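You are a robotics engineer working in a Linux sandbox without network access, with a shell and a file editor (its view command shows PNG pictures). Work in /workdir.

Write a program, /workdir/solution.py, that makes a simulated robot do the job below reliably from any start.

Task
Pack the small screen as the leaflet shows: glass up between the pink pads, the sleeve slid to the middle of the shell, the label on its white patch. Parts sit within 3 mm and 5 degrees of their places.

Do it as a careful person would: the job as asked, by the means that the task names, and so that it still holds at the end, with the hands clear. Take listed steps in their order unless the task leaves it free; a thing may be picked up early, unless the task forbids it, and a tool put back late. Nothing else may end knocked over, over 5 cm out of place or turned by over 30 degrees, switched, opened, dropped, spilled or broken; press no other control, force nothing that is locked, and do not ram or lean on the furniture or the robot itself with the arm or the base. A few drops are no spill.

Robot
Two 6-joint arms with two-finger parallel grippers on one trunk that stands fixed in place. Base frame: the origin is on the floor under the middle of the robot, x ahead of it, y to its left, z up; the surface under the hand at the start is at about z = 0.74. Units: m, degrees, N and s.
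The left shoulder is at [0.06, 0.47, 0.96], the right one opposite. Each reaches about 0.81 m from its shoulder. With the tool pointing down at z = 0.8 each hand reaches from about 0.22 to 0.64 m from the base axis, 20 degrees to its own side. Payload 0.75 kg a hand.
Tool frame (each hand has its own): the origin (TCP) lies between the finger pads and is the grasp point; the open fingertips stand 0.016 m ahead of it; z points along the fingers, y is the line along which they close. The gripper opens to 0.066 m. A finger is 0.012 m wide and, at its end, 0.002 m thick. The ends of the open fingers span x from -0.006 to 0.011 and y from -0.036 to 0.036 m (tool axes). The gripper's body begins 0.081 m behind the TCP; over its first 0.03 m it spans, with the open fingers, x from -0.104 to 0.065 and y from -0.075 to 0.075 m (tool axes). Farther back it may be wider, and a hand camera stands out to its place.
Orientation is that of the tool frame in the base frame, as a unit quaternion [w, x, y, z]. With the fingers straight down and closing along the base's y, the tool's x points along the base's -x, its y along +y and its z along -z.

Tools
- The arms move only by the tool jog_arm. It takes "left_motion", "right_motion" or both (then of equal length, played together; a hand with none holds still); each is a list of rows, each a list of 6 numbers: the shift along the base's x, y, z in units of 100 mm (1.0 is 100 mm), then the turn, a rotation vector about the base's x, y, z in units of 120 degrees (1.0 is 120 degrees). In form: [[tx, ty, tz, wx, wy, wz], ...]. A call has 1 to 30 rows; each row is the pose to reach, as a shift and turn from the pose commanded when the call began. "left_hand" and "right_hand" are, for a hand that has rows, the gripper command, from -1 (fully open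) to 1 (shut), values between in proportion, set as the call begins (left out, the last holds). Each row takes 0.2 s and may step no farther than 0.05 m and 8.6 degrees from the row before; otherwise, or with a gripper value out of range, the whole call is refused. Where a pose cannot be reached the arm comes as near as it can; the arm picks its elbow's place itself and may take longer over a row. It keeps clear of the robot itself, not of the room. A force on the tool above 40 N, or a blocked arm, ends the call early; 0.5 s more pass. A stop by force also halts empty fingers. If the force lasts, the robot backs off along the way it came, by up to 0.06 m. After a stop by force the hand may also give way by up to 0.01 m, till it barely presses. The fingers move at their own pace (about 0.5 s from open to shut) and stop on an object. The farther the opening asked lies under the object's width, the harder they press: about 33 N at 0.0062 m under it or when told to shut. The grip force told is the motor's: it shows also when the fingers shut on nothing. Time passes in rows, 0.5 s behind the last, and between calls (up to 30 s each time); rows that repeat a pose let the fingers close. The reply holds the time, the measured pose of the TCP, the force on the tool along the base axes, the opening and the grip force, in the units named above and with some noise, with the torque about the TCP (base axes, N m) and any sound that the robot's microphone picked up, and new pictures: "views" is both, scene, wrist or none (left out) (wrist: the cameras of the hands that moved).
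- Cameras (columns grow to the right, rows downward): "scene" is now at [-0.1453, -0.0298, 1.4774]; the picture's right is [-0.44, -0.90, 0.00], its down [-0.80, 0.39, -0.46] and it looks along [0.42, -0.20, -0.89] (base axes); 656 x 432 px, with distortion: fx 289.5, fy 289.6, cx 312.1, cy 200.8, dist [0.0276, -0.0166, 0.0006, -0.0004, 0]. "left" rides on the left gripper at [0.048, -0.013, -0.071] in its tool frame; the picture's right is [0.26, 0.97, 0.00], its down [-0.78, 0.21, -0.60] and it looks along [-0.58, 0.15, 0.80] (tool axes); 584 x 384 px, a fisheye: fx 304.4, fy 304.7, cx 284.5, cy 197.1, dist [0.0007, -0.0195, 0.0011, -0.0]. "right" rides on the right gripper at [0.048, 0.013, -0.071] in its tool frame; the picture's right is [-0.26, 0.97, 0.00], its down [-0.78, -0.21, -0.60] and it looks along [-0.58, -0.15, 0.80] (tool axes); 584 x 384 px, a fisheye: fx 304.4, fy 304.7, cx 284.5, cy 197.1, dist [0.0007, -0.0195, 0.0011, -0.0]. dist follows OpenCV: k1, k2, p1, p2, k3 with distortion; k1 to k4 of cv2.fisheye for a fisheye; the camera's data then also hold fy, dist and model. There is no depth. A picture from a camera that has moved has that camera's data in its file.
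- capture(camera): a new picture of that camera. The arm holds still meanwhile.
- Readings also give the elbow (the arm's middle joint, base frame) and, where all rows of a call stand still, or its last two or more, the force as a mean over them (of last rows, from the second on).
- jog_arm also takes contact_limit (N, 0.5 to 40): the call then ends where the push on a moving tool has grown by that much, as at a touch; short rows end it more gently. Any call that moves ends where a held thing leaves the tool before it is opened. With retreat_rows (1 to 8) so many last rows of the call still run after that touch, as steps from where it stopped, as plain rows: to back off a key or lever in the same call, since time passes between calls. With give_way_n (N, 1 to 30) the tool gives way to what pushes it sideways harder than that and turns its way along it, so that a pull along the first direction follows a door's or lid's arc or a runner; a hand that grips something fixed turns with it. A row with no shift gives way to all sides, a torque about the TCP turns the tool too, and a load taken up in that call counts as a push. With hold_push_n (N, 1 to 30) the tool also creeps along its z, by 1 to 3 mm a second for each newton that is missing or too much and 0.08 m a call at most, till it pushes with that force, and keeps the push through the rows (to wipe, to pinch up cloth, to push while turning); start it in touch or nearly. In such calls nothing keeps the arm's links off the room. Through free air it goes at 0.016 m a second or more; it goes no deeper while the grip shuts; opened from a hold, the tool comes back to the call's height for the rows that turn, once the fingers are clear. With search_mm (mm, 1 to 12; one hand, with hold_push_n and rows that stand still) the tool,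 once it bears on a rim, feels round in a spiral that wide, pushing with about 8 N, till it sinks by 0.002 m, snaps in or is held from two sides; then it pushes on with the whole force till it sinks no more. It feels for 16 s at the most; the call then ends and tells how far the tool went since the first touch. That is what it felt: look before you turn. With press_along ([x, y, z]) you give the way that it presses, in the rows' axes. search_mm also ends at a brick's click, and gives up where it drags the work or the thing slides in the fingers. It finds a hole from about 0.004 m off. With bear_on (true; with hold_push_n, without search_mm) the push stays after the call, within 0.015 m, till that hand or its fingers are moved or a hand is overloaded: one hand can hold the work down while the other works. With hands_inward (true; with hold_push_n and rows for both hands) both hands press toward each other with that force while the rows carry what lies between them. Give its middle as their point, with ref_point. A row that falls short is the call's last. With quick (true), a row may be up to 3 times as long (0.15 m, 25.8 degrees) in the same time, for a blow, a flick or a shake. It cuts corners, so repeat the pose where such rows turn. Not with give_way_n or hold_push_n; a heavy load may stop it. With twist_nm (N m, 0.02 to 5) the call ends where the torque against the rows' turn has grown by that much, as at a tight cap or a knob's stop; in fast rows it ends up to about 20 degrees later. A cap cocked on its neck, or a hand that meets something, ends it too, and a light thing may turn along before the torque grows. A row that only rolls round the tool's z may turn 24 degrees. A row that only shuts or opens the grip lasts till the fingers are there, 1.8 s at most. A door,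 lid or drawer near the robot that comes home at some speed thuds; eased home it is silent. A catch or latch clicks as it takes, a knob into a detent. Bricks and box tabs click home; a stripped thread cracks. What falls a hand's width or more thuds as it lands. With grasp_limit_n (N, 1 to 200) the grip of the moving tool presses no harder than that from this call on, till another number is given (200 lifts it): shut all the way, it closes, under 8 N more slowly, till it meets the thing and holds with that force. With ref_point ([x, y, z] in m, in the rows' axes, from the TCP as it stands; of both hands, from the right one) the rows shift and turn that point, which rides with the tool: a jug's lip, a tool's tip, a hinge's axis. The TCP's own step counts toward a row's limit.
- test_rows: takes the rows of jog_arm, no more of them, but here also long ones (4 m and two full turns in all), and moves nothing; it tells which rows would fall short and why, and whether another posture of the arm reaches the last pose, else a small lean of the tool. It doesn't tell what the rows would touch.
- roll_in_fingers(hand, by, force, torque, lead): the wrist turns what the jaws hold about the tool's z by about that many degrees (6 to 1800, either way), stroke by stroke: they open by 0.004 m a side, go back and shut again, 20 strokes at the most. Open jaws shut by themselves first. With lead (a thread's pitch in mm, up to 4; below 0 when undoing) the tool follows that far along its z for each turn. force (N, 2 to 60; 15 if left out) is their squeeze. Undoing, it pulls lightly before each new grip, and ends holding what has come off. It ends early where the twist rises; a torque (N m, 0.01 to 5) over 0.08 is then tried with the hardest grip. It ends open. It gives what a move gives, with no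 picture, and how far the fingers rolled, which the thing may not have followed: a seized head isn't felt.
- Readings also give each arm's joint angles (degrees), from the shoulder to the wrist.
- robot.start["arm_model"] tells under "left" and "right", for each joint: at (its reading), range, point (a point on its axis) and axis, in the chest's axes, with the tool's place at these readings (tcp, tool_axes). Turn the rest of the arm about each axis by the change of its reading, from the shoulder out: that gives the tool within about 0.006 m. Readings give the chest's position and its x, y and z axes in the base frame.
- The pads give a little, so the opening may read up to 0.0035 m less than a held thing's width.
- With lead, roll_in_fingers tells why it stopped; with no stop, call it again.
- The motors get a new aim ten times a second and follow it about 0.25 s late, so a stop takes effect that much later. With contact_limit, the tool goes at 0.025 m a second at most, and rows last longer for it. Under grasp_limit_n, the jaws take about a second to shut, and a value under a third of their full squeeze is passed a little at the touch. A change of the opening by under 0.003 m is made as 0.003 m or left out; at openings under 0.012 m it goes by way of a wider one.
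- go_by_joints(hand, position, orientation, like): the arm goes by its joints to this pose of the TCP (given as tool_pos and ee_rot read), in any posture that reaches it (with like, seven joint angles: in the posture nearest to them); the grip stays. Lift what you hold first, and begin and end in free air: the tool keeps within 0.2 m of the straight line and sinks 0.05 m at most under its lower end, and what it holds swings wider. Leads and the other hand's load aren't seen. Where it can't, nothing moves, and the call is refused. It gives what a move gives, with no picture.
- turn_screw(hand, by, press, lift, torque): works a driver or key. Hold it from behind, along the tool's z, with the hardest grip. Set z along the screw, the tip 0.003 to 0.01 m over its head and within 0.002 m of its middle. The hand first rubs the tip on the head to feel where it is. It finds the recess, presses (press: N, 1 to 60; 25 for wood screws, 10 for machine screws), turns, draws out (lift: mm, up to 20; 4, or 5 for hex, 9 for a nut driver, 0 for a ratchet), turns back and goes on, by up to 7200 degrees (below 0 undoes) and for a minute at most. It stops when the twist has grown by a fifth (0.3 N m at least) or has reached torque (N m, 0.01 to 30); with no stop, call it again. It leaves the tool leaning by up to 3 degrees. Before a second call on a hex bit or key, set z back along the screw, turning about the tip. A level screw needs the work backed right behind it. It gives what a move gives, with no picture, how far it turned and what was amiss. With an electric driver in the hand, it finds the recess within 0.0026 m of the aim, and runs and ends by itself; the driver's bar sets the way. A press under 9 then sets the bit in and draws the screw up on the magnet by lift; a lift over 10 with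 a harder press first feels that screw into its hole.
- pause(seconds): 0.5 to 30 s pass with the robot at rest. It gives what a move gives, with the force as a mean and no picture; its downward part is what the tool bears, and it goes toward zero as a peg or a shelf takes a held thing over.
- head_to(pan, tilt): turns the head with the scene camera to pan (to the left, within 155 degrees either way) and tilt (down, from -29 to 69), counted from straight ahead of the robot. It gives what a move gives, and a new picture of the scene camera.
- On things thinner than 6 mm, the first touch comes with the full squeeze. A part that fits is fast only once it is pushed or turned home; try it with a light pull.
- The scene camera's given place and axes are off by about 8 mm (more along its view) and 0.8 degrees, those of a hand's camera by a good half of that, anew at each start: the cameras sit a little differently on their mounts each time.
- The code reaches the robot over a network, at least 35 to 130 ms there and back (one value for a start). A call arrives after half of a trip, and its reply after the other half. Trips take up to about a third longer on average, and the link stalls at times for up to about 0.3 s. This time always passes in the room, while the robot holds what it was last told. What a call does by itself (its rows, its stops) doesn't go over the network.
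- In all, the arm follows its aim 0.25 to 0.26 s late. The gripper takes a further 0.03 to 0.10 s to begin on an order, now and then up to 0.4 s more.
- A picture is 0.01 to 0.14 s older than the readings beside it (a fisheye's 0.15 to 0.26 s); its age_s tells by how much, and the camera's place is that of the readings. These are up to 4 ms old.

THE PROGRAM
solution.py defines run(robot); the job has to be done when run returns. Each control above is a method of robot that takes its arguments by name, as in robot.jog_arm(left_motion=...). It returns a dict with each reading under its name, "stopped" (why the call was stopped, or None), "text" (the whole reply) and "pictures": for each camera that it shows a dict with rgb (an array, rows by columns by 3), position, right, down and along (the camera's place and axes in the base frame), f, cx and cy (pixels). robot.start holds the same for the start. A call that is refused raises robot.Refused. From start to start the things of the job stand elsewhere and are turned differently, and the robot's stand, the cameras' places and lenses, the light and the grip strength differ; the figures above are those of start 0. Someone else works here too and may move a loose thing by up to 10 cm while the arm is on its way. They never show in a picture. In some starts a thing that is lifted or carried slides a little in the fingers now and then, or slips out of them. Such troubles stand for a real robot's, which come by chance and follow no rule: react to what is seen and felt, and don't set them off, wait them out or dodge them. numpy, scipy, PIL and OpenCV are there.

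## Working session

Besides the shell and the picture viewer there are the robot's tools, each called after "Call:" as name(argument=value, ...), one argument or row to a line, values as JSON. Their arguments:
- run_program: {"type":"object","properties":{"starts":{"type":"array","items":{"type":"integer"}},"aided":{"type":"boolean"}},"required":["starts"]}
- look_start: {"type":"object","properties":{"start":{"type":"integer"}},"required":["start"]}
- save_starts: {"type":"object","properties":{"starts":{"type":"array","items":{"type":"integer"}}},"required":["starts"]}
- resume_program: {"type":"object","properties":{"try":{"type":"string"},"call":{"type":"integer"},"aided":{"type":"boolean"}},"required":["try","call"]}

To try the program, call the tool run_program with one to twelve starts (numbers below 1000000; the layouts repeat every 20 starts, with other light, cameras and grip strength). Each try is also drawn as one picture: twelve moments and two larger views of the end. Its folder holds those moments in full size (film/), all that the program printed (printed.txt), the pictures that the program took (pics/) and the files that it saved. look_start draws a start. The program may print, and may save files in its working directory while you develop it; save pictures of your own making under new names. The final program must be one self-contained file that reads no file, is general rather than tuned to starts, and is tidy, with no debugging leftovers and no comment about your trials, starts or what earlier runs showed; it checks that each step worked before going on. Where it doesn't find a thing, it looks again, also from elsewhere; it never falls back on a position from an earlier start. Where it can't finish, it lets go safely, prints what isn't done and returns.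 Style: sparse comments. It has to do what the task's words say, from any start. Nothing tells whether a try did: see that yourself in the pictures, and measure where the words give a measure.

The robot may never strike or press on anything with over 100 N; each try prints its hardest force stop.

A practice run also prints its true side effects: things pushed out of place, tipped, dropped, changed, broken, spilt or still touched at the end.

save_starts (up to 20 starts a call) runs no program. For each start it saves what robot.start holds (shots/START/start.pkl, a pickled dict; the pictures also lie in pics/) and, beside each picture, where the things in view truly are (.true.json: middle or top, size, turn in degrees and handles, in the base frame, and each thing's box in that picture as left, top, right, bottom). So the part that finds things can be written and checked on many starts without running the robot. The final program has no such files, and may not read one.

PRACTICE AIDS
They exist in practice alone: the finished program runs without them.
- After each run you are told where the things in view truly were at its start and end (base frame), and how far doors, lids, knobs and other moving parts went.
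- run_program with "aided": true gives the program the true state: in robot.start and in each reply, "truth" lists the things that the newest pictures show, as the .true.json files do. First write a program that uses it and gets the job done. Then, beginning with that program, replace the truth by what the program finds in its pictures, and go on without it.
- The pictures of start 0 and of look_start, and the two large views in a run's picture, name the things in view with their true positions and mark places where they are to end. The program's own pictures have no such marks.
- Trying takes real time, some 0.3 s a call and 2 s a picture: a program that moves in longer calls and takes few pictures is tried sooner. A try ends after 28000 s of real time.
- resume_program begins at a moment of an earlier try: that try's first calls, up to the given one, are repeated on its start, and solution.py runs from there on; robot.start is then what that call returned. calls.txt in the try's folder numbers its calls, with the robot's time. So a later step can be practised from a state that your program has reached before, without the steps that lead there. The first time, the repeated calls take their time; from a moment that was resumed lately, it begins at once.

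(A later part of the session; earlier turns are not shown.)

```bash
cd /workdir; cat src/p5_task.py src/p6_job.py
```

```text
# ---------------------------------------------------------------- handling

# For gripping a thing by its long sides: its width in the grip, the opening to ask for, the most force,
# the fingertips' heights and their places along it (mm).
Grip = collections.namedtuple("Grip", "width opening force heights places")
GRIPS = {PAD: Grip(0.046, 0.046, 5, (-2.5, -1, 0.4, 1.8), (3, 20, -14)),
         SCREEN: Grip(0.049, 0, 10, (-2.5, -1, 0.4, 1.8), (3, 20, -14)),
         SHELL: Grip(0.056, 0, 10, (4,), (26, -26)), SLEEVE: Grip(0.059, 0, 6, (4,), (10, -20))}


def side_grasp(along, height, lean, flip=0):
    """A pose of the fingertips on a thing; along counts toward the camera, as does a positive lean."""
    return turn("z", flip) @ shift(-along * MM, 0, height + 4 * MM * abs(np.sin(lean * DEG))) @ turn("y", -lean) @ DOWN


def side_grasps(thing):
    grip = GRIPS[thing.kind]
    return [side_grasp(along, height * MM, lean, flip) for along in grip.places
            for lean in (0, 10, -10, 20, -20, 30, -30) for height in grip.heights for flip in (0, 180)]


def holds(arm, thing):
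    return arm.width > GRIPS[thing.kind].width - 5 * MM and arm.squeeze > 0.4


class Handler(World):
    """Picking things up and setting them down."""

    def suits(self, arm, T, width, but, margin):
        """Whether a hand has reach and room at a pose, and reach above it."""
        return (min(arm.ease(T), arm.ease(shift(z=0.03) @ T)) > margin
                and self.room(arm, T, width, bodies=self.scenery(*but)) > 0)

    def plan_move(self, thing, goal, but=(), arms=None, margin=1):
        """An arm, a grasp and a goal (the one given or its half turn) that suit both ends of a move."""
        for arm, grasp in itertools.product(arms or sorted(self.arms, key=lambda a: a is not self.nearest_arm(thing.pose)),
                                            side_grasps(thing)):
            if self.suits(arm, thing.pose @ grasp, OPEN, (thing,), margin):
                for there in (goal, goal @ HALF_TURN):
                    if self.suits(arm, there @ grasp, OPEN, (thing, *but), margin):
                        return arm, grasp, there
        return None

    def confirm(self, arm, thing, *also):
        """Measures a thing again, which has to be about where it was."""
        before = thing.pose
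        if not self.look(arm, thing, *also) or (gap_between(before, thing.pose) > np.array([0.015, 12])).any():
            raise Trouble(f"the {thing.name} is not where it was")

    @staticmethod
    def descend(arm, goal, within):
        """Comes down to a pose, the last of the way on the shoulder's arc."""
        way = arm.levers()[:, 1]
        above = shift(*way * 3 * MM / way[2]) @ goal
        arm.go(above, 0.006)
        arm.settle(above, (within, within, 2), axes=np.c_[np.eye(3)[:, :2], unit(way)])
        arm.sink_to(goal[2, 3])

    def clasp(self, arm, thing, grasp):
        arm.open_to(OPEN)
        for height in (0.05, 0.025):
            self.travel(arm, shift(z=height) @ thing.pose @ grasp)
            self.confirm(arm, thing)
        self.descend(arm, thing.pose @ grasp, 1.5)
        grip = GRIPS[thing.kind]
        arm.open_to(grip.opening, grip.force)
        if abs(arm.width - grip.width) > 5 * MM:
            raise Trouble(f"the {thing.name} is not between the fingers")

    def take(self, arm, thing, grasp):
        self.park(self.other(arm))
        self.clasp(arm, thing, grasp)
        seat = inv(thing.pose) @ arm.pose
        seat[1, 3] = 0
        arm.held, arm.grip, thing.home = thing, inv(seat), thing.pose
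        if thing.kind is PAD:
            thing.body = pad_body(arm.width)
        arm.go(shift(z=0.012) @ arm.pose, 0.008)
        self.check_load(arm)

    def check_load(self, arm):
        """Measures the load, and gives it up if it is no longer between the fingers."""
        thing, before = arm.held, arm.grip
        seen = self.track_load(self.picture(arm), arm)
        if not (gap_between(before, arm.grip)[0] < 6 * MM and (seen or holds(arm, thing))):
            raise Trouble(f"the {thing.name} has slipped")

    def release(self, arm, width):
        self.let_go(arm)
        arm.open_to(width)
        arm.go(shift(z=0.03) @ arm.pose, 0.008)

    def set_down(self, arm, goal):
        thing = arm.held
        self.travel(arm, shift(z=0.012) @ goal @ inv(arm.grip), 0.025)
        self.look(arm, thing)
        self.descend(arm, shift(z=0.3 * MM) @ goal @ inv(arm.grip), 1)
        self.release(arm, OPEN)

    def move(self, thing, goal):
        """Carries a thing to a place on the table."""
        plan = self.plan_move(thing, goal)
        if plan is None:
            raise Trouble(f"no hand can move the {thing.name}")
        arm, grasp, goal = plan
        self.take(arm, thing, grasp)
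        self.set_down(arm, goal)
        self.confirm(arm, thing)

    def clear_hands(self):
        """Puts back what the hands still hold, and lifts them clear."""
        for arm in self.arms:
            if arm.held and arm.held.kind in GRIPS and holds(arm, arm.held):
                self.set_down(arm, arm.held.home)
            elif arm.held and arm.held.kind in GRIPS:
                self.let_go(arm, 50)
            if not arm.held and arm.width < OPEN - 2 * MM:
                arm.open_to(OPEN)
            if arm.pose[2, 3] < TABLE_Z + 0.025:
                arm.go(shift(z=0.04) @ arm.pose, 0.008)


# ---------------------------------------------------------------- the job

POCKET_HALF, DIP = 49.8 * MM, 5
LANE = shift(SHELL_HALF + SLEEVE_HALF + 0.012)
PUSH_WIDTH = 0.026
PINCHED = 11 * MM
RIM = ([np.linspace((x, -20, 14), (x, 20, 14), 12) * MM for x in (-51, 51)]
       + [np.linspace((20 * end, y, 14), (48 * end, y, 14), 12) * MM for end in (-1, 1) for y in (-26.2, 26.2)])


def leaning_back(behind, height, lean, flip):
    """The fingertips so many mm behind a thing's middle, the hand leaning away from it."""
    return side_grasp(-behind, height, -lean, 180) if flip else side_grasp(behind, height, lean)


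def behind_shell(lean, flip):
    """The fingers' edges against the shell's rear end. They flare by 15 degrees toward the camera, else by 21."""
    overhang = max(0, np.tan(((15 if flip else 21) - lean) * DEG))
    return leaning_back(SHELL_HALF / MM + 5.5 + 8 * overhang, 3.5 * MM, lean, flip)


def pinch(slope, swing, flip):
    """The fingers' pose on a strip that leaves them along x, sloping down; they come at it from aside by swing."""
    return turn("y", 90 + slope) @ turn("x", swing) @ turn("z", flip)


class Job(Handler):
    def __init__(self, robot):
        super().__init__(robot)
        self.rest, self.block, first, second, screen, self.shell, self.sleeve, self.label = self.things.values()
        self.parts, self.level, self.spot = [first, screen, second], FLOOR, None

    def get_ready(self):
        for arm in self.arms:
            self.calibrate(arm)
        self.survey(self.rest, self.block, *self.parts, self.shell, self.sleeve)
        for arm in self.arms:
            self.find(self.shell, arm)
        for thing in (self.sleeve, self.block, self.rest):
            self.find(thing)
        first, _, second = self.parts
        if first.pose is not None and second.pose is not None and first.pose[1, 3] > second.pose[1, 3]:
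            first.name, second.name = second.name, first.name
            self.parts.reverse()

    # ------------------------------------------------------------ where to work

    def is_free(self, T, half, *but):
        """Whether a strip of table as wide as the open fingers is free."""
        points = carry(T, np.mgrid[-half:half:9j, -0.04:0.04:5j, 0.003:0.003:1j].reshape(3, -1).T)
        return points[:, 0].min() > TABLE_AREA[0] and all(body.distance(there, points).min() > 0.012
                                                          for body, there in self.scenery(*but))

    @staticmethod
    def facing(T, way=(0.3, -1, 0)):
        """The pose, or its half turn, that points that way: from the left arm toward the right, unless told."""
        return T if T[:3, 0] @ way > 0 else T @ HALF_TURN

    def can_work_at(self, spot, lean=DIP):
        lane = spot @ LANE
        return (self.is_free(spot, SHELL_HALF + 0.01, self.shell) and self.is_free(lane, SHELL_HALF, self.shell, self.sleeve)
                and self.suits(self.left, spot @ side_grasp(3, FLOOR + 2 * MM, lean), OPEN, (self.shell,), 5)
                and self.plan_slide(lane, self.left, LANE[0, 3], 5) is not None
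                and self.plan_move(self.sleeve, lane, (self.shell,), margin=3) is not None)

    def arrange(self):
        """Brings the shell to where both hands can work on it, in line with the left arm."""
        def bearing(x, y):
            return np.arctan2(y - self.left.base[1, 3], x - self.left.base[0, 3]) / DEG

        here = self.facing(self.shell.pose)
        if self.spot is not None and (gap_between(self.spot, here) < np.array([0.012, 6])).all():
            return
        if abs(yaw_of(here) - bearing(*here[:2, 3])) < 25 and self.can_work_at(here):
            self.spot = here
            return
        spots = sorted(itertools.product(np.arange(0.24, 0.45, 0.02), np.arange(-0.19, 0.16, 0.02), (0, -10, 10, -20)),
                       key=lambda s: np.hypot(s[0] - 0.28, s[1] - 0.01) + 0.004 * abs(s[2]))
        for lean, (x, y, swing) in itertools.product((DIP, 10, 20), spots):
            spot = flat(x, y, bearing(x, y) + swing)
            if self.can_work_at(spot, lean) and self.plan_move(self.shell, spot):
                self.spot = spot
                return self.move(self.shell, spot)
        raise Trouble("there is no room to work in")

    # ------------------------------------------------------------ pads and screen

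    def is_seated(self, arm, part):
        """Whether the pocket shows the part's colour, and the whole rim lies bare around it."""
        shell, unseen = self.shell, list(RIM)
        for height, swing in ((0.05, 0), (0.07, 60), (0.07, -60), (0.1, 0)):
            yaw = yaw_of(arm.pose @ DOWN)
            if not self.view_from(arm, shell.pose[:3, 3], height, yaw + swing, shell):
                continue
            view, T = self.last_view, self.expect(arm, shell)[0]
            self.aim(view, arm, shell, part)
            inside = carry(T, np.mgrid[-44:45:4, -20:21:4, 4:5].reshape(3, -1).T * MM + [0, 0, self.level])
            share = sum(view.share(colour, inside)[0] for colour in (("pink",) if part.kind is PAD else ("dark",)))
            rims = [view.share("grey", carry(T, strip)) for strip in unseen]
            note('seat', part.name, 'share %.2f' % share, ' '.join('%.2f/%d' % r for r in rims))
            if share < 0.5 or any(count > 5 and bare < 0.3 for bare, count in rims):
                return False
            unseen = [strip for strip, (bare, count) in zip(unseen, rims) if count <= 5 or bare < 0.75]
            if not unseen:
                return True
        return False

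    def insert(self, arm, part, there):
        """The end that leads on the shoulder's arc goes in first and draws the shell into line."""
        shell = self.shell
        facing = inv(shell.pose @ shift(z=self.level)) @ there
        inward = np.sign((arm.base - there)[:2, 3] @ there[:2, 0])
        end = shift(inward * 49 * MM)

        def over(height, inside):
            low_end = shell.pose @ facing @ shift(inward * (POCKET_HALF - inside), 0, SHELL_H + height)
            return low_end @ turn("y", inward * DIP) @ inv(end) @ inv(arm.grip)

        self.travel(arm, over(0.01, 0) @ shift(y=0.028 * np.sign(arm.mount[1, 3])), 0.025)
        self.confirm(arm, shell, part)
        arm.go(over(0.007, 0), 0.008)
        for attempt in range(3):
            self.refine(arm, shell)
            point = (arm.grip @ end)[:3, 3]
            way = arm.levers(point)[:, 1]
            gate = shift(*way * 2 * MM / way[2]) @ over(0, 1.8 * MM)
            if attempt == 0:
                arm.go(gate, 0.005)
            note('gate', sv(inv(shell.pose @ facing) @ arm.pose @ arm.grip @ end))
            arm.settle(gate, (0.8, 0.25, 1) if attempt else (2, 1, 1.5), point, np.c_[shell.pose[:3, :2], unit(way)])
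        note('gate', sv(inv(shell.pose @ facing) @ arm.pose @ arm.grip @ end))
        arm.sink_to(TABLE_Z + self.level + max(MM, arm.pose[2, 3] - carry(arm.pose, point)[2] - 0.5 * MM))
        note('down', sv(inv(shell.pose @ facing) @ arm.pose @ arm.grip))
        self.loosen(shell, 3)
        shell.look = "loaded"
        self.release(arm, 0.06)
        arm.open_to(OPEN)

    def load(self, part):
        """Lays a pad or the screen into the shell."""
        shell = self.shell
        near = part.pose is not None and norm((part.pose - shell.pose)[:2, 3]) < 0.08
        self.find(shell, self.left if self.spot is not None else None)
        if not (near and self.is_seated(self.left, part)):
            if not near:
                self.arrange()
            self.find(part)
            plan = self.plan_move(part, shell.pose @ shift(z=self.level), (shell,), self.arms)
            if plan is None:
                raise Trouble(f"no hand can bring the {part.name} to the shell")
            arm, grasp, there = plan
            self.take(arm, part, grasp)
            self.insert(arm, part, there)
            if not self.is_seated(arm, part):
                raise Trouble(f"the {part.name} does not lie in the shell")
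        self.level += SCREEN_H if part.kind is SCREEN else PAD_H
        part.pose, shell.body = None, shell_body(self.level)

    # ------------------------------------------------------------ sleeve

    def plan_slide(self, lane, pusher, distance, margin=0):
        """How one hand holds the sleeve down while the other pushes the shell along the lane's x into it."""
        holder, both = self.other(pusher), (self.shell, self.sleeve)
        ways = [(20, 0), (20, 180), (30, 180), (10, 0), (30, 0), (10, 180), (0, 0), (40, 0), (40, 180)]
        holds = [HALF_TURN @ leaning_back(34, SLEEVE_H, *way) for way in ways]
        holds = [hold for hold in holds if self.suits(holder, lane @ hold, PUSH_WIDTH, both, margin)]
        for push in itertools.starmap(behind_shell, ways):
            if all(self.suits(pusher, lane @ shift(-d) @ push, PUSH_WIDTH, both, margin) for d in (0, distance + 0.01)):
                for hold in holds:
                    if self.room(pusher, lane @ push, PUSH_WIDTH, bodies=[(hand_body(26), lane @ hold)]) > 2 * MM:
                        return hold, push
        return None

    def hover(self, arm, thing, way, pose):
        """Measures a thing that points a given way from above a pose on it; then the fingers close in."""
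        arm.open_to(OPEN)
        self.travel(arm, shift(z=0.05) @ self.facing(thing.pose, way) @ pose)
        self.confirm(arm, thing)
        arm.open_to(PUSH_WIDTH)
        return self.facing(thing.pose, way) @ pose

    def push_home(self, pusher, way):
        shell, sleeve, holder = self.shell, self.sleeve, self.other(pusher)
        lane = self.facing(sleeve.pose, way)
        plan = self.plan_slide(lane, pusher, norm((shell.pose - lane)[:2, 3]))
        if plan is None:
            raise Trouble("the hands have no room to slide the sleeve")
        hold, push = plan
        note('lane', sv(inv(lane) @ self.facing(shell.pose, way)), sv(hold), sv(push))
        self.park(pusher)
        goal = self.hover(holder, sleeve, way, hold)
        holder.go(shift(z=0.004) @ goal, 0.006)
        holder.press(goal[2, 3], 0.005)
        note('press', sv(inv(goal) @ holder.pose), holder.reply[holder.side + '_ft_force'])
        self.loosen(sleeve, 1.5)
        holder.picture()
        start = self.hover(pusher, shell, way, shift(-0.006) @ push)
        self.descend(pusher, start, 1.5)
        lane, held_at = self.facing(sleeve.pose, way), holder.pose
        note('lane', sv(inv(lane) @ self.facing(shell.pose, way)))

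        def home():
            holder.read(pusher.reply)
            return lane @ shift((holder.pose - held_at)[:3, 3] @ lane[:3, 0])

        def to_go():
            return -(inv(home()) @ pusher.pose @ inv(push))[0, 3]

        for d in (100, 85, 65, 45, 25, 12):
            if to_go() > (d + 4) * MM:
                pusher.go(home() @ shift(-d * MM) @ push, 0.004)
                note('push', d, sv(inv(lane) @ pusher.pose @ inv(push)), 'holder', sv(inv(lane) @ home()), pusher.reply[pusher.side + '_ft_force'], pusher.reply[holder.side + '_ft_force'])
                holder.picture()
        for _ in range(12):
            if to_go() < 0.8 * MM:
                break
            pusher.nudge(pusher.angles_for(home() @ shift(-max(to_go() - 4 * MM, 0)) @ push) - pusher.q)
            note('nudge', sv(inv(lane) @ pusher.pose @ inv(push)), 'holder', sv(inv(lane) @ home()))
        holder.picture()
        pusher.picture()
        sleeve.pose, shell.pose = home() @ inv(lane) @ sleeve.pose, home() @ shift(-to_go(), 0, 0.6 * MM)
        pusher.go(shift(*-0.012 * lane[:3, 0]) @ shift(z=0.002) @ pusher.pose, 0.005)
        for arm, thing in ((pusher, shell), (holder, sleeve)):
            self.loosen(thing, 2)
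            arm.go(shift(z=0.03) @ arm.pose, 0.008)
            arm.open_to(OPEN)

    def attempt(self, step, *args):
        """Does a step, and begins it anew when it goes wrong."""
        for tries_left in range(5, -1, -1):
            try:
                self.clear_hands()
                return step(*args)
            except Trouble as trouble:
                note('TROUBLE', trouble)
                if not tries_left:
                    raise
```

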